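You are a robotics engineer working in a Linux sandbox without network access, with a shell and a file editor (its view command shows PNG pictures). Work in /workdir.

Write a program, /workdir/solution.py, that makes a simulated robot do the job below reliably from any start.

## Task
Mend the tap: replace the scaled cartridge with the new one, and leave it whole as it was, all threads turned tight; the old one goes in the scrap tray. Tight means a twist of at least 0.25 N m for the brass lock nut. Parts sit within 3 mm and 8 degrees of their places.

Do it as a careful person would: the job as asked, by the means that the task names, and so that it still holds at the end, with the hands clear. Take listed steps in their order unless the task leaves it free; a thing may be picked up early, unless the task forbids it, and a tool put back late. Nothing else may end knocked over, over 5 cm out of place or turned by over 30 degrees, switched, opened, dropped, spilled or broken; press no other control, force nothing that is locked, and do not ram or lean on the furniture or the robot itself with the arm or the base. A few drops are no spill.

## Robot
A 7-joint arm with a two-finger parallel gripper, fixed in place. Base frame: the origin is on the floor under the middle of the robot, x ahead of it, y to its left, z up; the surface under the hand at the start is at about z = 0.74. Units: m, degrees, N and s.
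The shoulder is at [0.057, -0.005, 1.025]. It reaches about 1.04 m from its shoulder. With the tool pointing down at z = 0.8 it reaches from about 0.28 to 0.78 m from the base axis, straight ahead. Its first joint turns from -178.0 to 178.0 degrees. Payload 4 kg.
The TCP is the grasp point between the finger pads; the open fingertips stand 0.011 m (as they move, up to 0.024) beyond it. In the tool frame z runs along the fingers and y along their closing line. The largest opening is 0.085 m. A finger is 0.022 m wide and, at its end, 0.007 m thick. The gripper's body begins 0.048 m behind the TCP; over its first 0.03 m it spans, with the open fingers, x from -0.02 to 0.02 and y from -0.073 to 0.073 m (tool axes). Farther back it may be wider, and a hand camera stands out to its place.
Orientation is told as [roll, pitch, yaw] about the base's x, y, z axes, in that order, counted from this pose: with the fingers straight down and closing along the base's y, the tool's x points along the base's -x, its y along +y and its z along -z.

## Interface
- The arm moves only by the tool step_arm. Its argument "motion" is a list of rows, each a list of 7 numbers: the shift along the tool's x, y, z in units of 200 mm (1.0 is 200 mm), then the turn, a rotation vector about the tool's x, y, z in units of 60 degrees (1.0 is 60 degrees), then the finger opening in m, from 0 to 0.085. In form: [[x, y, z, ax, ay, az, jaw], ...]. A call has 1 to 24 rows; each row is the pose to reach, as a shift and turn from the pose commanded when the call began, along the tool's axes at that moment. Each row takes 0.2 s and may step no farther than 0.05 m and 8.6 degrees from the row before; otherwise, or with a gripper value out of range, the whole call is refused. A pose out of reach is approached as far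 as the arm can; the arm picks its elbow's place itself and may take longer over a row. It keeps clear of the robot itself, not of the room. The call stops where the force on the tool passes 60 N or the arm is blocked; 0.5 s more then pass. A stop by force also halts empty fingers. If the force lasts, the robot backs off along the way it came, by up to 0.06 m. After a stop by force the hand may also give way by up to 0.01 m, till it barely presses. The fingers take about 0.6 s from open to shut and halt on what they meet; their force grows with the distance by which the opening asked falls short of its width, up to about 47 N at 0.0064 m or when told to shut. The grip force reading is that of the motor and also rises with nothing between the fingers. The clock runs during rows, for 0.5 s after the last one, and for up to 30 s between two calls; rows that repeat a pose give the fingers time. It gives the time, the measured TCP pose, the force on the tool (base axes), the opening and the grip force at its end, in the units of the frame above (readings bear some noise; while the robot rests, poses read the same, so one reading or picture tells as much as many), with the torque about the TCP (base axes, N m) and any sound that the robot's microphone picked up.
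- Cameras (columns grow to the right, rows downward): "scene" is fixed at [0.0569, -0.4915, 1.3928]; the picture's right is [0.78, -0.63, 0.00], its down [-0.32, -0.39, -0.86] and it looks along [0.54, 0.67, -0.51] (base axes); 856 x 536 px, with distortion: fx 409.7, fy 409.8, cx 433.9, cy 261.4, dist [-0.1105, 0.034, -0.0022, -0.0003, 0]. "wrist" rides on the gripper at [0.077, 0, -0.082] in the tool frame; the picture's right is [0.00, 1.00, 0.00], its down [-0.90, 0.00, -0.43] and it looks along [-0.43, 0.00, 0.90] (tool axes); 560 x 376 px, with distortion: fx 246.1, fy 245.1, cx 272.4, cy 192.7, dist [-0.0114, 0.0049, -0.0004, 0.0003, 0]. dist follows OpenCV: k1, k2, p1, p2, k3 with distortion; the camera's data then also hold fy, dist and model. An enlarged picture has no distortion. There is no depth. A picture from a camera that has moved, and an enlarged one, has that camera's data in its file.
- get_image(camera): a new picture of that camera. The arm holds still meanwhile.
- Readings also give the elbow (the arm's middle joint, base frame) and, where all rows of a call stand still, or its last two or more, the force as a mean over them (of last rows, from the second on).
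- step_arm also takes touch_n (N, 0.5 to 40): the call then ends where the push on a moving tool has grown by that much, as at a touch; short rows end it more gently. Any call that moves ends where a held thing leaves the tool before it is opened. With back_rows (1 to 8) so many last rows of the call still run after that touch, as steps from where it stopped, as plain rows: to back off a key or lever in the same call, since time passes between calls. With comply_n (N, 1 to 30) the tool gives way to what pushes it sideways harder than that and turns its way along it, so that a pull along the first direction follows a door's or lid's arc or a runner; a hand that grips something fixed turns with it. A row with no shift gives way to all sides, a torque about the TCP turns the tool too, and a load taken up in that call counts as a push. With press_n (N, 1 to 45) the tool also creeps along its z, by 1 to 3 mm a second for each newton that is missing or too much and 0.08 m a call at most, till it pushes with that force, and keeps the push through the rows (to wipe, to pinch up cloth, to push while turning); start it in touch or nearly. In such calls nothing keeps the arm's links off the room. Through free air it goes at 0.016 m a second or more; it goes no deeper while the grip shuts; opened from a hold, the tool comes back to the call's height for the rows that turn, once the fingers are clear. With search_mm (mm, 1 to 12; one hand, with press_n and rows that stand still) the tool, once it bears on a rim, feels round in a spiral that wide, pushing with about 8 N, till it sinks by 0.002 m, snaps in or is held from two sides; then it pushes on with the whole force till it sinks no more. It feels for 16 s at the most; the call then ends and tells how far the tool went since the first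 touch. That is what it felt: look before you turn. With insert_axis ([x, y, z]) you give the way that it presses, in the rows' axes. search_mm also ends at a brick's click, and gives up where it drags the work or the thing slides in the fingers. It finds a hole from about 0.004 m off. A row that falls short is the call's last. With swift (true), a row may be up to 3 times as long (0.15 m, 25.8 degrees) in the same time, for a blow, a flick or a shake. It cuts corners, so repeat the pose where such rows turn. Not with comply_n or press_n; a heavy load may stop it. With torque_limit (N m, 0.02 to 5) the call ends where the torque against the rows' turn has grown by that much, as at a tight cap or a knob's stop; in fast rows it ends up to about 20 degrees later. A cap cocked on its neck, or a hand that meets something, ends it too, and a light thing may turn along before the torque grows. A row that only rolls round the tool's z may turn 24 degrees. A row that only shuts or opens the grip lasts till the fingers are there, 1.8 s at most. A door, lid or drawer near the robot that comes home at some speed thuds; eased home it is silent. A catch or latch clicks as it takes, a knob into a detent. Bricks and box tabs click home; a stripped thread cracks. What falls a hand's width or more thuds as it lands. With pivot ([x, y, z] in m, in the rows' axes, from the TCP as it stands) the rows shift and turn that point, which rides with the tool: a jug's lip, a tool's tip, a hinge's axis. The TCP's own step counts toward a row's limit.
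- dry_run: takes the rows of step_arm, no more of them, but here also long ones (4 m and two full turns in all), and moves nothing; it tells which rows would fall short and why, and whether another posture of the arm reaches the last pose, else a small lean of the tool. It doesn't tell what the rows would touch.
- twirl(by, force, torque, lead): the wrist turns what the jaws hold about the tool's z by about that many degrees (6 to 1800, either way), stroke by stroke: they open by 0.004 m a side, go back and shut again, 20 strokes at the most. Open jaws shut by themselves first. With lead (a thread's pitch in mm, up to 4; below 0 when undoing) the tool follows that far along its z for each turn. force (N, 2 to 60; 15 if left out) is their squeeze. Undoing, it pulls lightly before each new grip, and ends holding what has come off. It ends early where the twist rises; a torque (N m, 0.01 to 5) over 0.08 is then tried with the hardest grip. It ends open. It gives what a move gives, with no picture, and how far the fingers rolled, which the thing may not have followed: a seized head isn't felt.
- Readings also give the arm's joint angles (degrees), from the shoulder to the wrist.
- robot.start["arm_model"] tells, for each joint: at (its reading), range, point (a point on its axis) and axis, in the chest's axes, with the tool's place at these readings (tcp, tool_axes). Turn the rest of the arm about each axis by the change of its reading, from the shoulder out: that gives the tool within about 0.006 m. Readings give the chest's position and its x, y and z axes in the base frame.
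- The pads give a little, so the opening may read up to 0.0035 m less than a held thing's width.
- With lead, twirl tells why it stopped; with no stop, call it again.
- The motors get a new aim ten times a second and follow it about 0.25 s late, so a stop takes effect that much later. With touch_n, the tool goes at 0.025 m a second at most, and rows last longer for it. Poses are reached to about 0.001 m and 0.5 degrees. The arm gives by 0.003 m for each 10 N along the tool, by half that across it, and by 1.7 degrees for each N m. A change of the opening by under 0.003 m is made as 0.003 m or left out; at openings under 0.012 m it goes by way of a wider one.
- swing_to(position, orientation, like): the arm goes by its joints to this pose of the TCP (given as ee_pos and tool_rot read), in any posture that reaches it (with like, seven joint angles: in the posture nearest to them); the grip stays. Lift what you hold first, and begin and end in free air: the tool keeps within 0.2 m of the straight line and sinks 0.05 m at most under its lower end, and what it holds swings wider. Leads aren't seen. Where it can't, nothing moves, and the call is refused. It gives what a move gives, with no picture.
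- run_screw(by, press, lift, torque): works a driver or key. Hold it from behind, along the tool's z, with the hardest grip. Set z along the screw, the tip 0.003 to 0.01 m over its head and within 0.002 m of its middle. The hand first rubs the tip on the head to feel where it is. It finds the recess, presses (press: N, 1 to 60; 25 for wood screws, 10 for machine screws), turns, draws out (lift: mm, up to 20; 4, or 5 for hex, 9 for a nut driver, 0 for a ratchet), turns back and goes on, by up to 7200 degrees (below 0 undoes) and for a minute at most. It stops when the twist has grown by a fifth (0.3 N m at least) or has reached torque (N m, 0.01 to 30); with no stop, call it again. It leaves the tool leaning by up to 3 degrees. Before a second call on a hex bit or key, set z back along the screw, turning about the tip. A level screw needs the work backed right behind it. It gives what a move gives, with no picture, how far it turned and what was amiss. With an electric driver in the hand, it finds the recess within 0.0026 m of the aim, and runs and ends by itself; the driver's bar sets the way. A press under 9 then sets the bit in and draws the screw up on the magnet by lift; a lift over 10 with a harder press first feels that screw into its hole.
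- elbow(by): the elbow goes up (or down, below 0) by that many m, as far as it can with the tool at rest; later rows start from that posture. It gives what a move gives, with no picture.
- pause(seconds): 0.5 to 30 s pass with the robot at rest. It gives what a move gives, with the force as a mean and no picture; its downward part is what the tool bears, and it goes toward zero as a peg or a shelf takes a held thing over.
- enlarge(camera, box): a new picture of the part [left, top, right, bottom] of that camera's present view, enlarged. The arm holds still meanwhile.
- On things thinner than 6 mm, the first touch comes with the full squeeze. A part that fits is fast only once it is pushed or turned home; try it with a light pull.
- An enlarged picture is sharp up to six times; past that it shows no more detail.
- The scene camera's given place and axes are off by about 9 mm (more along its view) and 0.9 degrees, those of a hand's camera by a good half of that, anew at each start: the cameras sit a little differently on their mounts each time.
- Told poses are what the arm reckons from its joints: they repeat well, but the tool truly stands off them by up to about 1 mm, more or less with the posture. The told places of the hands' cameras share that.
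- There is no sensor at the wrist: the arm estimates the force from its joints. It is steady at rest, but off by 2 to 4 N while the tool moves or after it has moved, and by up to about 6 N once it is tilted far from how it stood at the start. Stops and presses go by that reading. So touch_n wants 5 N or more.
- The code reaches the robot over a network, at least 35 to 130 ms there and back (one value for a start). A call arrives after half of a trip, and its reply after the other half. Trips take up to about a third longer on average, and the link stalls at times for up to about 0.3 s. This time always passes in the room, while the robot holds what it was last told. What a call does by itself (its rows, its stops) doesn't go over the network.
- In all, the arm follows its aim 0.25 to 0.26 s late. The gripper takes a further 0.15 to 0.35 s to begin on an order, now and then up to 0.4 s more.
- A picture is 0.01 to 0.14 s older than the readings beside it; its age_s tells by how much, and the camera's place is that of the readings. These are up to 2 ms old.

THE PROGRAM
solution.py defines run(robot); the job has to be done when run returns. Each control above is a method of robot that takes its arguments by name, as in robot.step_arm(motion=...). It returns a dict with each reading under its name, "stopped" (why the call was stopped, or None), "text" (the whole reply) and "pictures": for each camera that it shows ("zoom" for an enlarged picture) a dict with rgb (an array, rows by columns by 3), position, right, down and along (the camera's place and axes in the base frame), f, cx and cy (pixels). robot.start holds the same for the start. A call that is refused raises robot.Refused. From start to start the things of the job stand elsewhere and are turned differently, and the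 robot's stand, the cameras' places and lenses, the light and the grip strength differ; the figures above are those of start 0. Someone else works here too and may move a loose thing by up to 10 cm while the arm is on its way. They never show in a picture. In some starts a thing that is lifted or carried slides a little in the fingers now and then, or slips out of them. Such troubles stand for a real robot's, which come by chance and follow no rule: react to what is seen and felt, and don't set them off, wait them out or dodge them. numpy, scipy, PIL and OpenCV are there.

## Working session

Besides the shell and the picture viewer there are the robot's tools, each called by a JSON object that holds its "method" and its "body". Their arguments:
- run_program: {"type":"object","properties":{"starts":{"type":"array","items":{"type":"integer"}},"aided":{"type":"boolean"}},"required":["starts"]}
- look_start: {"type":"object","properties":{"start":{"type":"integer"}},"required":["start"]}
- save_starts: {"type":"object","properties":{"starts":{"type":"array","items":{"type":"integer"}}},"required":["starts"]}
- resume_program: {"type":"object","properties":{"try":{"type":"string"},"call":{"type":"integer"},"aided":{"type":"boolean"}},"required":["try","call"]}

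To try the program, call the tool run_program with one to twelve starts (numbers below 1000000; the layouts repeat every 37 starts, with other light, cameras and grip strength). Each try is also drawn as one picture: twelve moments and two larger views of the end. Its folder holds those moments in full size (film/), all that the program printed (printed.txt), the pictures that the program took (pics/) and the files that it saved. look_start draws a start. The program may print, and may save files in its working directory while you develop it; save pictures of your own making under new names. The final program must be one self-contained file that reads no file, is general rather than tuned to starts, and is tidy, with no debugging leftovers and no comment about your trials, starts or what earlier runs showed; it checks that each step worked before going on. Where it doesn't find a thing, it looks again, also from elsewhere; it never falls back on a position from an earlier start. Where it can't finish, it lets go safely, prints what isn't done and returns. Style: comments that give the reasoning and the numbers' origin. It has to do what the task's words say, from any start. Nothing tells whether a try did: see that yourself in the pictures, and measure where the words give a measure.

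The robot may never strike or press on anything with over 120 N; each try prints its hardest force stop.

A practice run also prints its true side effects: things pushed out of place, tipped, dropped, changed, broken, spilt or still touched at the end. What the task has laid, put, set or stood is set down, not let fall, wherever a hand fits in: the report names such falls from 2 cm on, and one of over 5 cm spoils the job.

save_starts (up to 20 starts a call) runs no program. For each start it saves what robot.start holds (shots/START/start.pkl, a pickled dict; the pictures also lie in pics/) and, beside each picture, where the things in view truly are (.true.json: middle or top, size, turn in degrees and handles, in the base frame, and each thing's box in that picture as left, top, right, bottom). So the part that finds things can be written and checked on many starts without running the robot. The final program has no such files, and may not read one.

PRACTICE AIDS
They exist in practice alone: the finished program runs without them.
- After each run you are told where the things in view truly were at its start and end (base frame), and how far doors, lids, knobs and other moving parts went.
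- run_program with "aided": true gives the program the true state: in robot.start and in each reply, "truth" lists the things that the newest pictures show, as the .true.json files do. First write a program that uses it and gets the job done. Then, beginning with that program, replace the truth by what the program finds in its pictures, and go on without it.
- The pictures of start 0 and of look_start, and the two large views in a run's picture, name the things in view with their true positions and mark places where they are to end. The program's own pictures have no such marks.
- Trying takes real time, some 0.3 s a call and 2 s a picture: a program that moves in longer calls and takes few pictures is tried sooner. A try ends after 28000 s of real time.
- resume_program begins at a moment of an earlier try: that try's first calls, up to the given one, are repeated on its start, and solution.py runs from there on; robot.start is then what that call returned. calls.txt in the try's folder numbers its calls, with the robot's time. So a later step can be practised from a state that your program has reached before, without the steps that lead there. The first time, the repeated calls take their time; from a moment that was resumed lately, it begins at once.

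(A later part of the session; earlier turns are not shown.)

```bash
cd /workdir && sed -n 1,340p src/i_job.py
```

```text
# ---------------------------------------------------------------------------------------------------- handling parts

class Hands(Bench):
    """Picks parts up, turns them the right way up and sets them down."""

    SPARE = 0.018  # the fingers open 9 mm wider than a part on each side

    def grip(self, name, handle, pose):
        """Shuts the fingers, and checks by their opening that they hold the part."""
        opening = self.arm.jaw
        self.arm.to(jaw=0.0).wait(1)
        self.go()
        if abs(self.arm.reading["opening"] - handle.width) > 0.0035:
            self.arm.to(jaw=opening).wait(1)
            self.go()
            raise Setback(f"the fingers didn't find the {name}")
        self.held, self.handle, self.tried = name, handle, []
        self.take_as(np.linalg.inv(tool_frame(self.arm.reading)) @ pose)
        self.places.pop(name, None)

    def handle_point(self):
        return np.array([self.handle.x, 0, self.handle.low + 0.011])

    def take_as(self, in_hand):
        """The fingers centre the handle between them, whatever a picture says."""
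        self.in_hand = shifted(in_hand, (0, -moved(in_hand, self.handle_point())[1], 0))

    def release(self, pose, spare=SPARE):
        self.places[self.held], self.held = pose, None
        self.arm.to(jaw=self.handle.span + spare).wait(1)
        self.go()

    def rise(self, by, step=0.02):
        self.arm.to(self.raised(self.arm.pose(), self.arm.pos[2] + by), step=step)
        self.go()

    def reach_down(self, tool):
        """The last of the way to a grasp, by touch."""
        self.arm.to(tool, step=0.01).wait(1)
        if self.go(touch_n=7):
            raise Setback("the fingers met something on the way down")

    def regard(self):
        """Looks how the held part lies in the fingers. It can only slide along the pads and swing between them."""
        shape, tool = PARTS[self.held].shape, tool_frame(self.arm.reading)
        pivot = frame((0.011 - reach_of_tips(self.handle.width)) * UP)
        was = moved(tool @ self.in_hand, self.handle_point())
        view = self.zoom(was, 0.1)
        best = (0.0, self.in_hand)
        # Nut and shroud hang by their middles and hardly swing; seen from their open side, their tilt can't be told.
        free = [0, 1, 2] if self.held in ROUND and tilt_of(self.in_hand) > 60 else [0, 1, 2, 4]
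        for swings in ([0], range(-120, 121, 12)):
            for swing, slide in itertools.product(swings, (0.0, 0.005, 0.01, -0.005)):
                pose = frame(-slide * UP) @ tool @ pivot @ frame(pitch=swing) @ np.linalg.inv(pivot) @ self.in_hand
                pose = refine([view], shape, pose, free, tool[:3, :3])
                share, length = match([view], shape, pose)
                # A shift along the line of sight hardly shows, so each cm of it has to earn 0.05.
                score = share * min(1.0, length / 150) - 5 * np.linalg.norm(moved(pose, self.handle_point()) - was)
                best = max(best, (score, np.linalg.inv(tool) @ pose), key=lambda b: b[0])
            if best[0] > 0.38 or self.held in ROUND:
                break
        change = np.linalg.inv(self.in_hand) @ best[1]
        self.note(view, best, change)
        # The picture tells the place across its line of sight to 1 mm and the tilt to 2 degrees, and the depth less well.
        # The grasp was surer than that, so only a clear change counts.
        sight = (was - view.eye()) / np.linalg.norm(was - view.eye())
        drift = np.linalg.norm(np.cross(moved(tool @ best[1], self.handle_point()) - was, sight))
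        if best[0] > 0.25 and (drift > 0.002 or tilt_of(change) > 4):
            self.take_as(best[1])

    def lean(self):
        """By how much the held part's axis is pitched in the tool's frame."""
        return 0.0 if self.handle.axial else heading((self.in_hand[2, 2], self.in_hand[0, 2]))

    def spots(self):
        """Free places in front of the tap, where the arm is at ease: those with 0.11 m round them first, nearest first."""
        middle = self.arm.bearing(self.tap[:3, 3])
        places = np.array([self.arm.shoulder[:2] + r * unit(middle + a) for r in np.arange(0.38, 0.6, 0.025) for a in range(-54, 55, 3)])
        free = self.inland[1][self.inland[0].cells(places)]
        for shape, pose in self.things():
            outline = moved(pose, shape.filling)[:, :2]
            free = np.minimum(free, np.linalg.norm(places[:, None] - outline, axis=2).min(axis=1))
        for xy in self.unfit:
            free = np.minimum(free, np.linalg.norm(places - xy, axis=1))
        order = np.argsort(np.linalg.norm(places - self.tap[:2, 3], axis=1) + 10 * np.maximum(0.11 - free, 0))
        return places[order][:40]

    def placings(self, spots, leans, twists):
        """Yields the tool poses that have room and set the held part on one of the spots, each with its spot.
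        A lean is the hand's pitch and roll."""
        name, shape = self.held, PARTS[self.held].shape
        for (pitch, roll), xy, twist in itertools.product(leans, spots, twists):
            pose = frame(yaw=self.arm.bearing(xy) + twist, roll=roll) @ frame(pitch=pitch) @ self.in_hand
            middle = shape.middle(pose)[:2]
            if name == "lever" and pose[2, 0] < -0.35:
                # It lands on its tip, which will be 60 mm from its middle once it lies flat.
                middle = shape.lowest(pose)[:2] - 0.06 * unit(heading(pose[:, 1]) - 90)
            tool = shape.resting(shifted(pose, at(xy - middle, 0)), self.level(xy)) @ np.linalg.inv(self.in_hand)
            # If the fingertips reach lower than the part, they touch first and it drops the last few mm.
            opened = self.handle.span + (0.004 if roll else self.SPARE)
            tips = min(moved(tool, hand_points(opening))[:, 2].min() for opening in (self.handle.width, opened))
            tool = shifted(tool, np.clip(BENCH + 0.002 - tips, 0, 0.008) * UP)
            if self.room(tool, self.handle.width) > 0.004 and self.fits(tool, opened):
                yield tool, xy

    def handy(self, tool, xy):
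        """Whether the held part, once set down like this, can be taken again by a grasp that gets on with it."""
        name, pose = self.held, tool @ self.in_hand
        if tilt_of(pose) < (105 if name == "lever" else 50):
            yaw = heading(pose[:, 1]) - 90
            pose = frame(at(xy - 0.037 * (name == "lever") * unit(yaw), 0), yaw)
        self.places[name] = pose
        found = any(gains and self.fits(tool, handle.span + self.SPARE, 0.008) for handle, tool, gains in self.grasps(name, pose))
        del self.places[name]
        return found

    def touch_down(self, tool):
        """Lowers the held part till it bears, and checks that this is where it should."""
        self.travel(self.raised(tool, tool[2, 3] + 0.035))
        self.arm.to(shifted(tool, 0.012 * UP), step=0.015).to(shifted(tool, -0.015 * UP), step=0.005)
        if not self.go(touch_n=6) or self.arm.here()[2] > tool[2, 3] + 0.014:
            self.unfit.append(tool[:2, 3])
            self.rise(0.03)
            raise Setback(f"the {self.held} didn't come to rest where it should")
        return tool_frame(self.arm.reading) @ self.in_hand

    def roll_flat(self, pose):
        """With the lever's tip on the bench, the hub goes down in an arc about it and swings between the pads."""
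        tool, tip, pivot = self.arm.pose(), LEVER.lowest(pose), (0.011 - reach_of_tips(self.handle.width)) * UP
        angle, (yaw, pitch, _) = tilt_of(pose) - 20, self.arm.angles
        for share in np.linspace(0, 1, 3 + int(angle / 5)):
            swing = frame(tip)
            swing[:3, :3] = Rotation.from_rotvec(-share * angle * pose[:3, 1], degrees=True).as_matrix()
            swing = swing @ frame(-tip)
            upright = frame((0, 0, 0), yaw, pitch * (1 - share))
            # 2 mm deeper gives the tip about 4 N to grip the bench with.
            self.arm.to(shifted(upright, moved(swing @ tool, pivot) - moved(upright, pivot) - 0.002 * UP))
        self.go()
        return swing @ pose

    def leans(self):
        """The hand's pitches and rolls that set the held part down as near to upright as can be, the best first.
        It can lean 40 degrees toward the camera or 62 away from it."""
        part, lean = PARTS[self.held], self.lean()
        if self.held == "lever" and self.handle.axial:
            # From its side the lever tips onto its foot at 31 degrees.
            pitch = np.clip(wrap(heading(self.in_hand[[0, 2], 0]), 180), -40, 62)
            return [(pitch, 45 * np.sign(self.in_hand[1, 2])), (pitch, 0)]
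        if self.held == "lever":
            # It turns over by way of its tip, which grips the bench only if the lever stands on it within 10 degrees.
            # If the hand can't lean that far, it is set down as it lay, where a better grasp has room.
            sense = np.sign(self.in_hand[1, 1])
            droop = (sense * lean + 90) % 360 - 90
            pitches = [np.clip(-sense * droop, -low, high) for low, high in ((50, 70), (40, 60), (30, 45))]
            pitches = [p for p in pitches if droop + sense * p < (100 if self.handle is HUB else 40)] + [wrap(180 - lean)]
        else:
            # A nut or shroud that is upside down goes on its side first.
            wanted = [(wrap(side * rest.pitch - lean), 2 if rest.pitch else part.tipping) for rest in part.rests[:3] for side in (1, -1)]
            pitches = [np.clip(p, -40, 62) for p, slack in wanted if -40 - slack < p < 62 + slack]
        return [(pitch, 0) for pitch in dict.fromkeys(pitches + [0]) if abs(pitch) <= 70]

    def park(self):
        """Sets the held part down on a free place, if possible one where it is handy to take again."""
        usual = 180 if self.held == "lever" else self.arm.twist(self.arm.pose())
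        twists, tool = sorted(range(60, 301, 30), key=lambda twist: abs(twist - usual)), None
        for lean in self.leans():
            for placing in itertools.islice(self.placings(self.spots(), [lean], twists), 60):
                if self.handy(*placing):
                    return self.set_down(placing[0])
                tool = placing[0] if tool is None else tool
            if tool is not None:
                return self.set_down(tool)
        raise Setback(f"there is no room to set the {self.held} down")

    def set_down(self, tool):
        pose = self.touch_down(tool)
        if self.handle is HUB and pose[2, 0] < -0.35:
            pose = self.roll_flat(pose)
        if abs(tool[2, 1]) > 0.5:
            # A rolled hand has a finger under the part, which it draws out along itself.
            self.release(pose, 0.004)
            self.arm.to(moved(self.arm.pose(), 0.04 * UP), step=0.01)
        else:
            self.release(pose)
        self.rise(0.05)

    def grasps(self, name, pose):
        """The ways to take a loose part, the best first, as (handle, tool, gains). A grasp gains if the part can be
        seated with it or turned toward upright; the others only serve to move it into the open."""
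        tilt, lever, stuck = tilt_of(pose), name == "lever", jammed(name, pose)
        upright, aside = tilt < 30, lever and abs(pose[2, 1]) > 0.7
        lines = [np.cross(UP, pose[:3, 2])] * (20 < tilt < 160) + [pose[:3, 1]] * lever
        yaws = [heading(line) + turn for line in lines for turn in (-90, 90)]
        yaws = yaws or [self.arm.bearing(pose[:3, 3]) + 180 + turn for turn in sorted(range(-135, 136, 15), key=abs)]
        *across, axial = enumerate(PARTS[name].handles)
        choices = list(itertools.product([] if aside else across, yaws))
        choices += [(axial, heading(pose[:, 2]) + turn) for turn in (-90, 90) if aside or 65 < tilt < 115]
        ways = []
        for (order, handle), yaw in choices:
            lean = heading((pose[2, 2], pose[:2, 2] @ unit(yaw)))
            plain = [(lean if upright else 0) + more for more in (0, 15, 30, 45, -20, 60)]
            # A part that has to be turned over is taken with the hand leaning one way, to be set down leaning the other.
            sense = pose[:2, 1] @ unit(yaw + 90) if lever else lean * (abs(lean) < 150)
            turns = not (upright or handle.axial or handle.x or name == OLD or stuck)
            righting = [p for p in (55, -35, 50, -30, 60, -40) if turns and p * sense >= 0]
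            for rank, pitch in enumerate(righting + plain):
                tool = grasp(handle, pose, yaw, pitch)
                # A jammed shroud is best pinched by its ends: the fingers would meet its round side above the middle.
                gains = (rank < len(righting) or name == OLD or aside or (stuck and handle.axial)
                         or self.at_seat(name, handle, np.linalg.inv(tool) @ pose) is not None)
                ways.append(((not gains, rank + 3 * order), handle, tool, gains))
        return [way[1:] for way in sorted(ways, key=lambda way: way[0])]

    def at_seat(self, name, handle, in_hand):
        """The tool's pose that seats a part held like this, or None if the hand would be askew or out of its range."""
        if handle is not PARTS[name].handles[0] or tilt_of(in_hand) > 4 or abs(in_hand[0, 3]) > 0.004:
            return None
        tool = self.seat(name) @ np.linalg.inv(in_hand)
        if name in ROUND:
            twist = 325 if name == "nut" else 180
            spin = self.arm.bearing(self.tap[:3, 3]) + twist - heading(tool[:, 0])
            return self.seat(name) @ frame(yaw=spin) @ np.linalg.inv(in_hand)
        return tool if 42 < self.arm.twist(tool) < 318 else None

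    def way_to(self, name):
        """The best grasp that has room, as (handle, tool, spare), or None. Where it is tight, the fingers open less wide."""
        ways = itertools.product(((self.SPARE, 0.006), (0.008, 0.002)), self.grasps(name, self.places[name]))
        return next(((handle, tool, spare) for (spare, gap), (handle, tool, _) in ways if self.fits(tool, handle.span + spare, gap)), None)

    def make_room(self, name):
        """Moves away a part that lies close to this one, or else this one itself."""
        for other in self.loose():
            near = other != name and other in self.places and np.linalg.norm((self.places[other] - self.places[name])[:3, 3]) < 0.14
            view = near and self.find(other)
            if view and self.way_to(other):
                self.pick(other, view)
                return self.park()
        return None if perched(name, self.places[name]) else self.nudge(name)

    def push(self, name, pose):
        """A way to push a part up to 60 mm with the shut fingertips, as the tool's first and last pose, or None.
        One that leaves the part in the open is best."""
        part = PARTS[name]
        core, body = moved(pose, part.handles[-1].width / 2 * UP), moved(pose, part.shape.filling) + 0.005 * UP
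        ways = []
        for way in (np.r_[unit(angle), 0] for angle in range(0, 360, 15)):
            gaps = [min(shape.gap(place, body + far * way).min() for shape, place in self.things()) for far in (0.02, 0.04, 0.06)]
            if min(gaps) > -0.003 and self.inland[1][self.inland[0].cells((core + 0.06 * way)[:2])] > 0.06:
                ways.append((np.minimum(gaps, 0.04).sum(), way))
        ways.sort(key=lambda way: -way[0])
        for beyond, (_, way), pitch, back, twist in itertools.product((0.035, 0.015), ways, (0, 35, 60), (0.04, 0.06), range(60, 301, 30)):
            tips = at(core - back * way, self.level(core[:2]) + 0.005 + 0.011 * np.sin(np.radians(pitch)))
            tool = frame(tips, self.arm.bearing(core) + twist, pitch) @ frame(reach_of_tips(0.0) * UP)
            stroke = [shifted(tool, far * way) for far in np.linspace(back + beyond, 0, 6)]
            if all(not self.arm.overreach(each) and self.room(each, 0.0) > 0.003 for each in stroke):
                beside = all(part.shape.gap(pose, moved(shifted(tool, rise * UP), hand_points(0.0))).min() > 0.002 for rise in (0, 0.02))
                if beside and self.fits(tool, 0.0, 0.003):
                    return tool, stroke[0]
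        return None

    def nudge(self, name):
        """Pushes a part that lies too close to the tap or the tray into the open."""
        pose = self.places.pop(name)
        stroke = self.push(name, pose)
        self.places[name] = pose
        if stroke:
            first, last = stroke
            self.travel(self.raised(first, first[2, 3] + 0.05), 0.0)
            self.reach_down(first)
            self.arm.to(last, step=0.005)
            self.go("", touch_n=12)
            # The hand may now be under the spout, so it leaves by the way it came.
            self.arm.to(first, step=0.01).wait(1)
            self.rise(0.05)
            self.places[name] = shifted(pose, 0.7 * (last - first)[:3, 3])

    def drag(self):
        """Held by its tip the lever would swing down, so it is only drawn along the bench into the open."""
        tool, pose = self.arm.pose(), tool_frame(self.arm.reading) @ self.in_hand
        strokes = [np.r_[0.07 * unit(heading(pose[:, 0]) + turn), 0.003] for turn in (0, 30, -30, 60, -60, 90, -90)]
        stroke = max(strokes, key=lambda by: min(0.01, *(self.room(shifted(tool, by * k), 0.04, laden=False) for k in (0.5, 1))))
        self.arm.to(shifted(tool, stroke), step=0.005)
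        self.go("", touch_n=12)
        self.release(shifted(pose, self.arm.here() - tool[:3, 3]))

    def look_again(self, name, view, handle):
        """A second look, from over the grasp, tells whether the part is still there, and from another side where exactly."""
        shape, pose = PARTS[name].shape, self.places[name]
        close = self.zoom(moved(pose, (handle.x, 0, 0.02)), 0.11)
        now = refine([view, close], shape, pose, LEVEL, reaches=(2, 1.2, 0.8, 0.6))
        if name in ROUND and 30 < tilt_of(pose) < 150 or jammed(name, pose):
            # It may have rolled or crept on since.
            turned = [spun(pose, shape.middle(pose), turn) for turn in range(-32, 33, 8) if jammed(name, pose) or not turn]
            rolled, share, _ = best_fit(close, shape, [turned], 0.035)
            now = rolled if share else now
        # It may also lean on something.
        askew = refine([view, close], shape, pose, FREE)
        if perched(name, pose) or match([close], shape, askew)[0] > match([close], shape, now)[0] + 0.12:
            now = askew
        self.note(close, match([close], shape, now), np.linalg.inv(pose) @ now)
        if match([close], shape, now)[0] < 0.22:
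            raise Setback(f"the {name} is no longer where it was")
        return now

    def pick(self, name, view):
        """Takes up a part that the view has just shown."""
        shape, pose, way = PARTS[name].shape, self.places[name], self.way_to(name)
        self.tried.append((name, shape.middle(pose)))
        if way is None:
            self.make_room(name)
            raise Setback(f"the hand had no room to take the {name}")
        handle, tool, spare = way
        top = max(moved(pose, shape.corners)[:, 2].max(), BENCH + PARTS[name].entry * perched(name, pose))
        self.travel(self.above(tool, top + 0.012), handle.span + spare)
        now = self.look_again(name, view, handle)
        yaw, pitch, _ = self.arm.state(tool)[3:]
        yaw += heading((now @ np.linalg.inv(pose))[:, 0])
        goal = grasp(handle, now, yaw, pitch)
        self.arm.to(self.arm.pos + (goal - tool)[:3, 3], yaw)
        self.reach_down(goal)
        self.grip(name, handle, now)
        if handle is TIP:
            self.drag()
            raise Setback("the lever could only be taken by its tip")
        if jammed(name, now):
            # The pinch makes it spring up onto the bench, at a new tilt.
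            poses = [frame(yaw=yaw + turn, pitch=90) for turn in (90, -90)] if handle.axial else [frame(yaw=yaw, pitch=tilt) for tilt in range(0, 360, 10)]
            poses = [shape.resting(shifted(each, shape.middle(now) - shape.middle(each))) for each in poses]
            sprung, share, _ = best_fit(self.zoom(shape.middle(poses[0]), 0.1), shape, [poses], 0.012, tries=12)
            self.take_as(np.linalg.inv(tool_frame(self.arm.reading)) @ (sprung if share else poses[0]))
        self.rise(0.05 if perched(name, now) else 0.03)
        self.regard()

    def above(self, tool, z):
        """The pose, raised till the fingertips are at that z."""
        return self.raised(tool, tool[2, 3] + z - moved(tool, hand_points(0.05))[:, 2].min())


# ---------------------------------------------------------------------------------------------------- the job
```

```bash
cd /workdir && sed -n 341,675p src/i_job.py
```

```text
class Job(Hands):
    """The steps of the repair. Each one starts from whatever state an earlier attempt has left."""

    def strain(self, sign, limit, done):
        """Pulls (1) or pushes (-1) ever harder, up to a limit in N, till done() says so. The arm is a spring of
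        2 N/mm or less upward, and stiffer across, where it is eased by 0.12 mm for each N that it feels."""
        arm = self.arm
        for _ in range(10):
            force = arm.force()
            missing = limit + sign * force[2]
            if missing < 2:
                return False
            arm.to(arm.pos + np.r_[force[:2] * 0.12 * MM, sign * np.clip(missing / 2.2, 2, 11) * MM], step=0.004).wait(2)
            if self.go("blocked") or done():
                return done()
        return False

    def pull_off(self):
        """If the shoulder gives out, the elbow goes down and aside: the joint then bears a fifth less of the load."""
        arm, low = self.arm, self.arm.here()[2]
        if self.strain(1, 45, lambda: arm.here()[2] > low + 0.008):
            return True
        arm.elbow(-0.14)
        try:
            return self.strain(1, 45, lambda: arm.here()[2] > low + 0.008)
        finally:
            arm.elbow(0.14)

    def grip_on_tap(self, name, twist):
        """Grips a part on the tap. The fingers draw the hand to the tap's axis, which corrects its place along their line."""
        arm, handle, seat = self.arm, PARTS[name].handles[0], self.seat(name)
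        yaw = heading(seat[:, 0]) if name == "lever" else arm.bearing(seat[:3, 3]) + twist
        tool = grasp(handle, seat, yaw, 0)
        # Far out the shoulder has little to spare: at 0.69 m it pulls with 14 N, where a push fit may need 26. Leaning
        # the hand toward the base takes weight off it; 4 degrees for each cm beyond 0.56 m keep the pull near that.
        lean = min(48.0, 400 * (np.linalg.norm(seat[:2, 3] - arm.shoulder[:2]) - 0.56))
        if name in ("lever", "shroud") and lean > 0:
            tool = grasp(handle, seat, yaw if name == "lever" else arm.bearing(seat[:3, 3]) + 180, lean)
        self.travel(self.above(tool, seat[2, 3] + PARTS[name].shape.corners[:, 2].max() + 0.016), handle.span + self.SPARE)
        self.tried.append((name, PARTS[name].shape.middle(self.places.pop(name))))
        self.reach_down(tool)
        self.grip(name, handle, seat)
        self.centre()

    def centre(self):
        line = np.r_[unit(self.arm.angles[0] + 90), 0]
        shift = 0.7 * line * (line @ (self.arm.here() - self.tap[:3, 3]))
        self.move_tap(shifted(self.tap, shift))
        self.arm.to(self.over_tap(self.arm.pos[2]))

    def over_tap(self, z):
        """The TCP's place at this z that has the held part on the tap's axis."""
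        offset = self.arm.pose()[:3, :3] @ moved(self.in_hand, self.handle_point())
        return np.r_[self.tap[:2, 3] - offset[:2], z]

    def regrip_nut(self, twist, turned):
        """Lets go of the nut, turns back to this twist and grips again; 'turned' is how far it is from tight."""
        arm = self.arm
        pose = shifted(self.seat("nut"), np.clip(turned, 0, THREAD) / 360 * PITCH * UP)
        arm.to(np.r_[self.tap[:2, 3], arm.here()[2]])
        self.release(self.seat("nut"))
        arm.to(grasp(self.handle, pose, arm.bearing(arm.pos) + twist, 0), turn=22.0).wait(1)
        self.go()
        self.grip("nut", self.handle, pose)
        self.centre()

    def unscrew(self):
        """Strokes of 290 degrees under a pull of about 7 N, till the nut follows the pull."""
        arm = self.arm
        for stroke in range(1, 7):
            low = arm.here()[2]
            arm.to(np.r_[self.tap[:2, 3], low + 0.004]).to(yaw=arm.bearing(arm.pos) + 325, turn=22.0)
            self.go()
            if arm.here()[2] > low + 0.003:
                arm.to(np.r_[self.tap[:2, 3], low + 0.009], step=0.003).wait(1)
                self.go()
                if arm.here()[2] > low + 0.007:
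                    return True
            self.regrip_nut(35, 290 * stroke)
        return False

    def screw(self):
        """Strokes under a light push till the twist rises. Tells whether that came at the thread's end and stayed."""
        arm, turned = self.arm, 0.0
        while turned < THREAD + 450:
            start = arm.angles[0]
            end = arm.bearing(arm.pos) + 35
            arm.to(np.r_[self.tap[:2, 3], arm.here()[2] - 0.003])
            self.go()
            # Fast rows overshoot a stop, so the last of the thread is taken slowly.
            arm.to(yaw=np.clip(start - (THREAD - 70 - turned), end, start), turn=22.0).to(yaw=end, turn=5.0)
            stopped = self.go(torque_limit=TIGHT)
            turned += start - arm.angles[0]
            if stopped:
                # A true stop comes again at once; the reading's noise does not.
                start = arm.angles[0]
                arm.to(yaw=start - 12, turn=1.5).wait(1)
                if self.go(torque_limit=TIGHT):
                    return turned > THREAD - 120
                turned += 12
            self.regrip_nut(325, THREAD - turned)
        return False

    def lift_off(self, name):
        """Frees a part from the tap and lifts it clear."""
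        arm = self.arm
        self.grip_on_tap(name, 35 if name == "nut" else 90)
        if not (self.unscrew() if name == "nut" else self.pull_off()):
            arm.to(self.over_tap(arm.here()[2]))
            self.release(self.seat(name))
            raise Setback(f"the {name} doesn't come off")
        self.lift_clear()

    def lift_clear(self):
        arm, part = self.arm, PARTS[self.held]
        foot = (tool_frame(arm.reading) @ self.in_hand)[2, 3]
        arm.to(self.over_tap(arm.here()[2] + max(0.0, BENCH + part.entry + 0.008 - foot)), step=0.01).wait(1)
        self.go()
        self.regard()

    def locate(self, name):
        """Gives a picture of the part, or None if it is on its seat."""
        if self.arm.wound():
            self.view_from(self.stations[1])
        return None if self.on_tap(name) else self.find(name)

    def take(self, name, view):
        if view:
            self.pick(name, view)
        else:
            self.lift_off(name)

    def take_off(self, name):
        view = self.locate(name)
        if perched(name, self.places[name]):
            self.take(name, view)
            self.park()
        self.stand_up()

    def stand_up(self):
        """A round part that lies on its side may roll away, so none is left lying."""
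        for name in ("shroud", "nut", NEW):
            for _ in range(6):
                if name in self.places and tilt_of(self.places[name]) < 30:
                    break
                view = self.find(name)
                if tilt_of(self.places[name]) > 30:
                    self.pick(name, view)
                    self.park()

    def scrap(self):
        """Puts the old cartridge into the tray, and looks that it is in."""
        view = self.locate(OLD)
        if view and self.scrapped():
            return
        self.take(OLD, view)
        if not self.see_tray():
            raise Setback("the scrap tray is nowhere to be seen")
        spots = [moved(self.tray, (x, y, 0))[:2] for x, y in ((0, 0), (0.03, 0), (-0.03, 0), (0, 0.015), (0, -0.015))]
        flat = min((wrap(rest - self.lean()) for rest in (0, 90, -90)), key=abs)
        twists = sorted(range(60, 301, 30), key=lambda t: abs(t - 180))
        # For a far tray the hand leans; up to 30 degrees the cartridge drops back onto its foot.
        tool, _ = next(self.placings(spots, [(flat + more, 0) for more in (0, 8, 16, 24, 32)], twists), (None, None))
        if tool is None:
            raise Setback("the hand can't reach into the tray")
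        self.set_down(tool)
        if not (self.find(OLD) and self.scrapped()):
            raise Setback("the old cartridge isn't in the tray")

    def see_tray(self):
        if self.tray is not None:
            near = self.tray[:2, 3] - 0.03 * unit(self.arm.bearing(self.tray[:3, 3]))
            if self.hover(near, (0.27, 0.31, 0.35)) and self.spot_tray([self.look()]):
                return True
        return any(self.spot_tray([self.view_from(station)]) for station in self.stations)

    def scrapped(self):
        """Checked against a new picture, since someone may have moved the tray."""
        self.spot_tray([self.look()])
        return self.in_tray()

    def lower_onto_tap(self, name, tool):
        """Lowers the part by touch. On a rim it feels round for the hole, and then turns a little for key or square."""
        arm = self.arm

        def high():
            # The nut stays on top of its thread, and the push fits stop up to 4 mm above their seats.
            return arm.here()[2] - tool[2, 3] > (0.0075 if name == "nut" else 0.0055)

        arm.to(shifted(tool, -0.004 * UP), step=0.005)
        self.go(touch_n=7)
        if high():
            arm.wait(3)
            self.go("", press_n=10, search_mm=3)
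            arm.sync()
        if high() and name in (NEW, "lever"):
            yaw = arm.angles[0]
            for turn in (6, -6):
                if high():
                    arm.to(arm.here() - 0.005 * UP).to(yaw=yaw + turn, turn=2.0).to(yaw=yaw, turn=3.0)
                    arm.to(np.r_[arm.pos[:2], tool[2, 3] - 0.003], step=0.005)
                    self.go(touch_n=7)
        if high():
            self.lift_clear()
            raise Setback(f"the {name} doesn't go on")

    def press_home(self, name):
        """Smooth pads slide at 25 N, so the fingertips press from above. Tells whether the part is home."""
        arm = self.arm
        # Shut fingers meet the hub or the stem; 30 mm apart they meet the shroud beside its hole.
        opening, top, limit = {"lever": (0.0, 0.026, 50), "shroud": (0.03, 0.0324, 50), NEW: (0.0, 0.0705, 15)}[name]
        tool = frame(moved(self.seat(name), (top + reach_of_tips(opening)) * UP), arm.angles[0])
        arm.to(shifted(tool, 0.014 * UP), step=0.015).wait(1)
        self.go()
        arm.to(jaw=opening).wait(1)
        self.go()
        arm.to(shifted(tool, -0.009 * UP), step=0.004)
        touched = self.go(touch_n=6)
        snapped = "snap" in arm.heard or (touched and self.strain(-1, limit, lambda: "snap" in arm.heard))
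        arm.to(np.r_[self.tap[:2, 3], arm.here()[2] - 0.002], step=0.01).wait(1)
        self.go()
        excess = arm.here()[2] - tool[2, 3]
        self.note(None, (name, 'press', snapped, excess), None)
        arm.to(shifted(tool, 0.02 * UP), step=0.015)
        self.go()
        return touched and abs(excess) < 0.0028 and (snapped or name == NEW or self.holds_fast(name))

    def holds_fast(self, name):
        """A light pull of about 6 N, which a part that is only stuck on follows."""
        arm = self.arm
        self.grip_on_tap(name, 180)
        low = arm.here()[2]
        loose = self.strain(1, 7, lambda: arm.here()[2] > low + 0.0015)
        arm.to(self.over_tap(low), step=0.004)
        self.release(self.seat(name))
        return not loose

    def bring(self, name):
        """Brings a part over the tap, square in the fingers, and gives the tool's pose that will seat it."""
        part = PARTS[name]
        for _ in range(7):
            view = self.locate(name)
            self.take(name, view)
            tool = self.at_seat(name, self.handle, self.in_hand) if view else None
            if tool is not None:
                self.travel(self.raised(tool, tool[2, 3] + part.entry - part.seat + 0.013))
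                self.regard()
                tool = self.at_seat(name, self.handle, self.in_hand)
            if tool is not None:
                return tool
            self.park()
        raise Setback(f"the {name} can't be brought square into the fingers")

    def put_on(self, name):
        arm, part, tool = self.arm, PARTS[name], self.bring(name)
        # Nut and shroud pass the stem with 8 mm to spare, so they need to feel only from the neck down.
        arm.to(shifted(tool, (0.034 if name in ROUND else part.entry - part.seat + 0.004) * UP), step=0.01).wait(2)
        self.go()
        self.lower_onto_tap(name, tool)
        done = self.screw() if name == "nut" else "snap" in arm.heard
        self.release(self.seat(name))
        if name != "nut":
            done = self.press_home(name) or done
        self.rise(0.03)
        if not done:
            raise Setback(f"the {name} isn't home")

    def inspect(self):
        """Clears the hand away and checks from above that the lever sits as it did."""
        self.travel(self.stations[-1], 0.085)
        view = self.zoom(moved(self.seat("lever"), (0.035, 0, 0.02)), 0.15)
        pose = refine([view], LEVER, self.seat("lever"), LEVEL)
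        off = np.linalg.inv(self.seat("lever")) @ pose
        self.note(view, match([view], LEVER, pose), off)
        if match([view], LEVER, pose)[0] < 0.25 or np.linalg.norm(off[:3, 3]) > 0.003 or abs(heading(off[:, 0])) > 6:
            raise Setback("the lever doesn't sit as it did")

    def recover(self):
        """Brings the hand back to free air, empty, and looks whether the loose parts are still where they were."""
        arm = self.arm
        arm.queue = []
        arm.sync()
        if self.held and np.linalg.norm((tool_frame(arm.reading) @ self.in_hand - self.seat(self.held))[:3, 3]) < 0.008:
            self.release(self.seat(self.held))
        arm.to(self.raised(arm.pose(), arm.pos[2] + (0.03 if self.held else 0.05)), step=0.01)
        if self.go("", touch_n=20):
            # Under an overhang, the way out is along the fingers.
            arm.to(moved(arm.pose(), 0.05 * UP) - 0.003 * UP, step=0.01)
            self.go("", touch_n=20)
        if self.held:
            self.regard()
            self.park()
        # A lost part is told from the others by their places, so it comes last.
        for name in sorted(self.loose(), key=lambda name: name not in self.places) if self.inland else []:
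            self.locate(name)

    def let_go(self):
        """The last resort: lowers the held part onto whatever is under it."""
        self.arm.to(at(self.arm.pos, 0.02), step=0.005)
        self.go(touch_n=6)
        self.release(tool_frame(self.arm.reading) @ self.in_hand)
        self.rise(0.08)

    def succeeds(self, step, *names):
        try:
            step(*names)
        except (Setback, self.robot.Refused) as setback:
            print(f"Setback: {setback}.")
            return False
        return True

    def attempt(self, step, *names):
        for _ in range(12):
            if self.succeeds(step, *names):
                return True
            if not any(self.succeeds(self.recover) for _ in range(3)) and self.held:
                self.succeeds(self.let_go)
        return False

    def note(self, view, score, change):
        pass

    def mend(self):
        steps = [("find the tap", self.survey)]
        steps += [(f"take the {name} off", self.take_off, name) for name in ("lever", "shroud", "nut")]
        steps += [("put the old cartridge in the tray", self.scrap)]
        steps += [(f"put the {name} on", self.put_on, name) for name in (NEW, "nut", "shroud", "lever")]
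        steps += [("check the tap", self.inspect)]
        for index, (_, *step) in enumerate(steps):
            if not self.attempt(*step):
                print("Not done: " + "; ".join(left[0] for left in steps[index:]) + ".")
                return
        print("The tap is mended, and the old cartridge is in the tray.")
```

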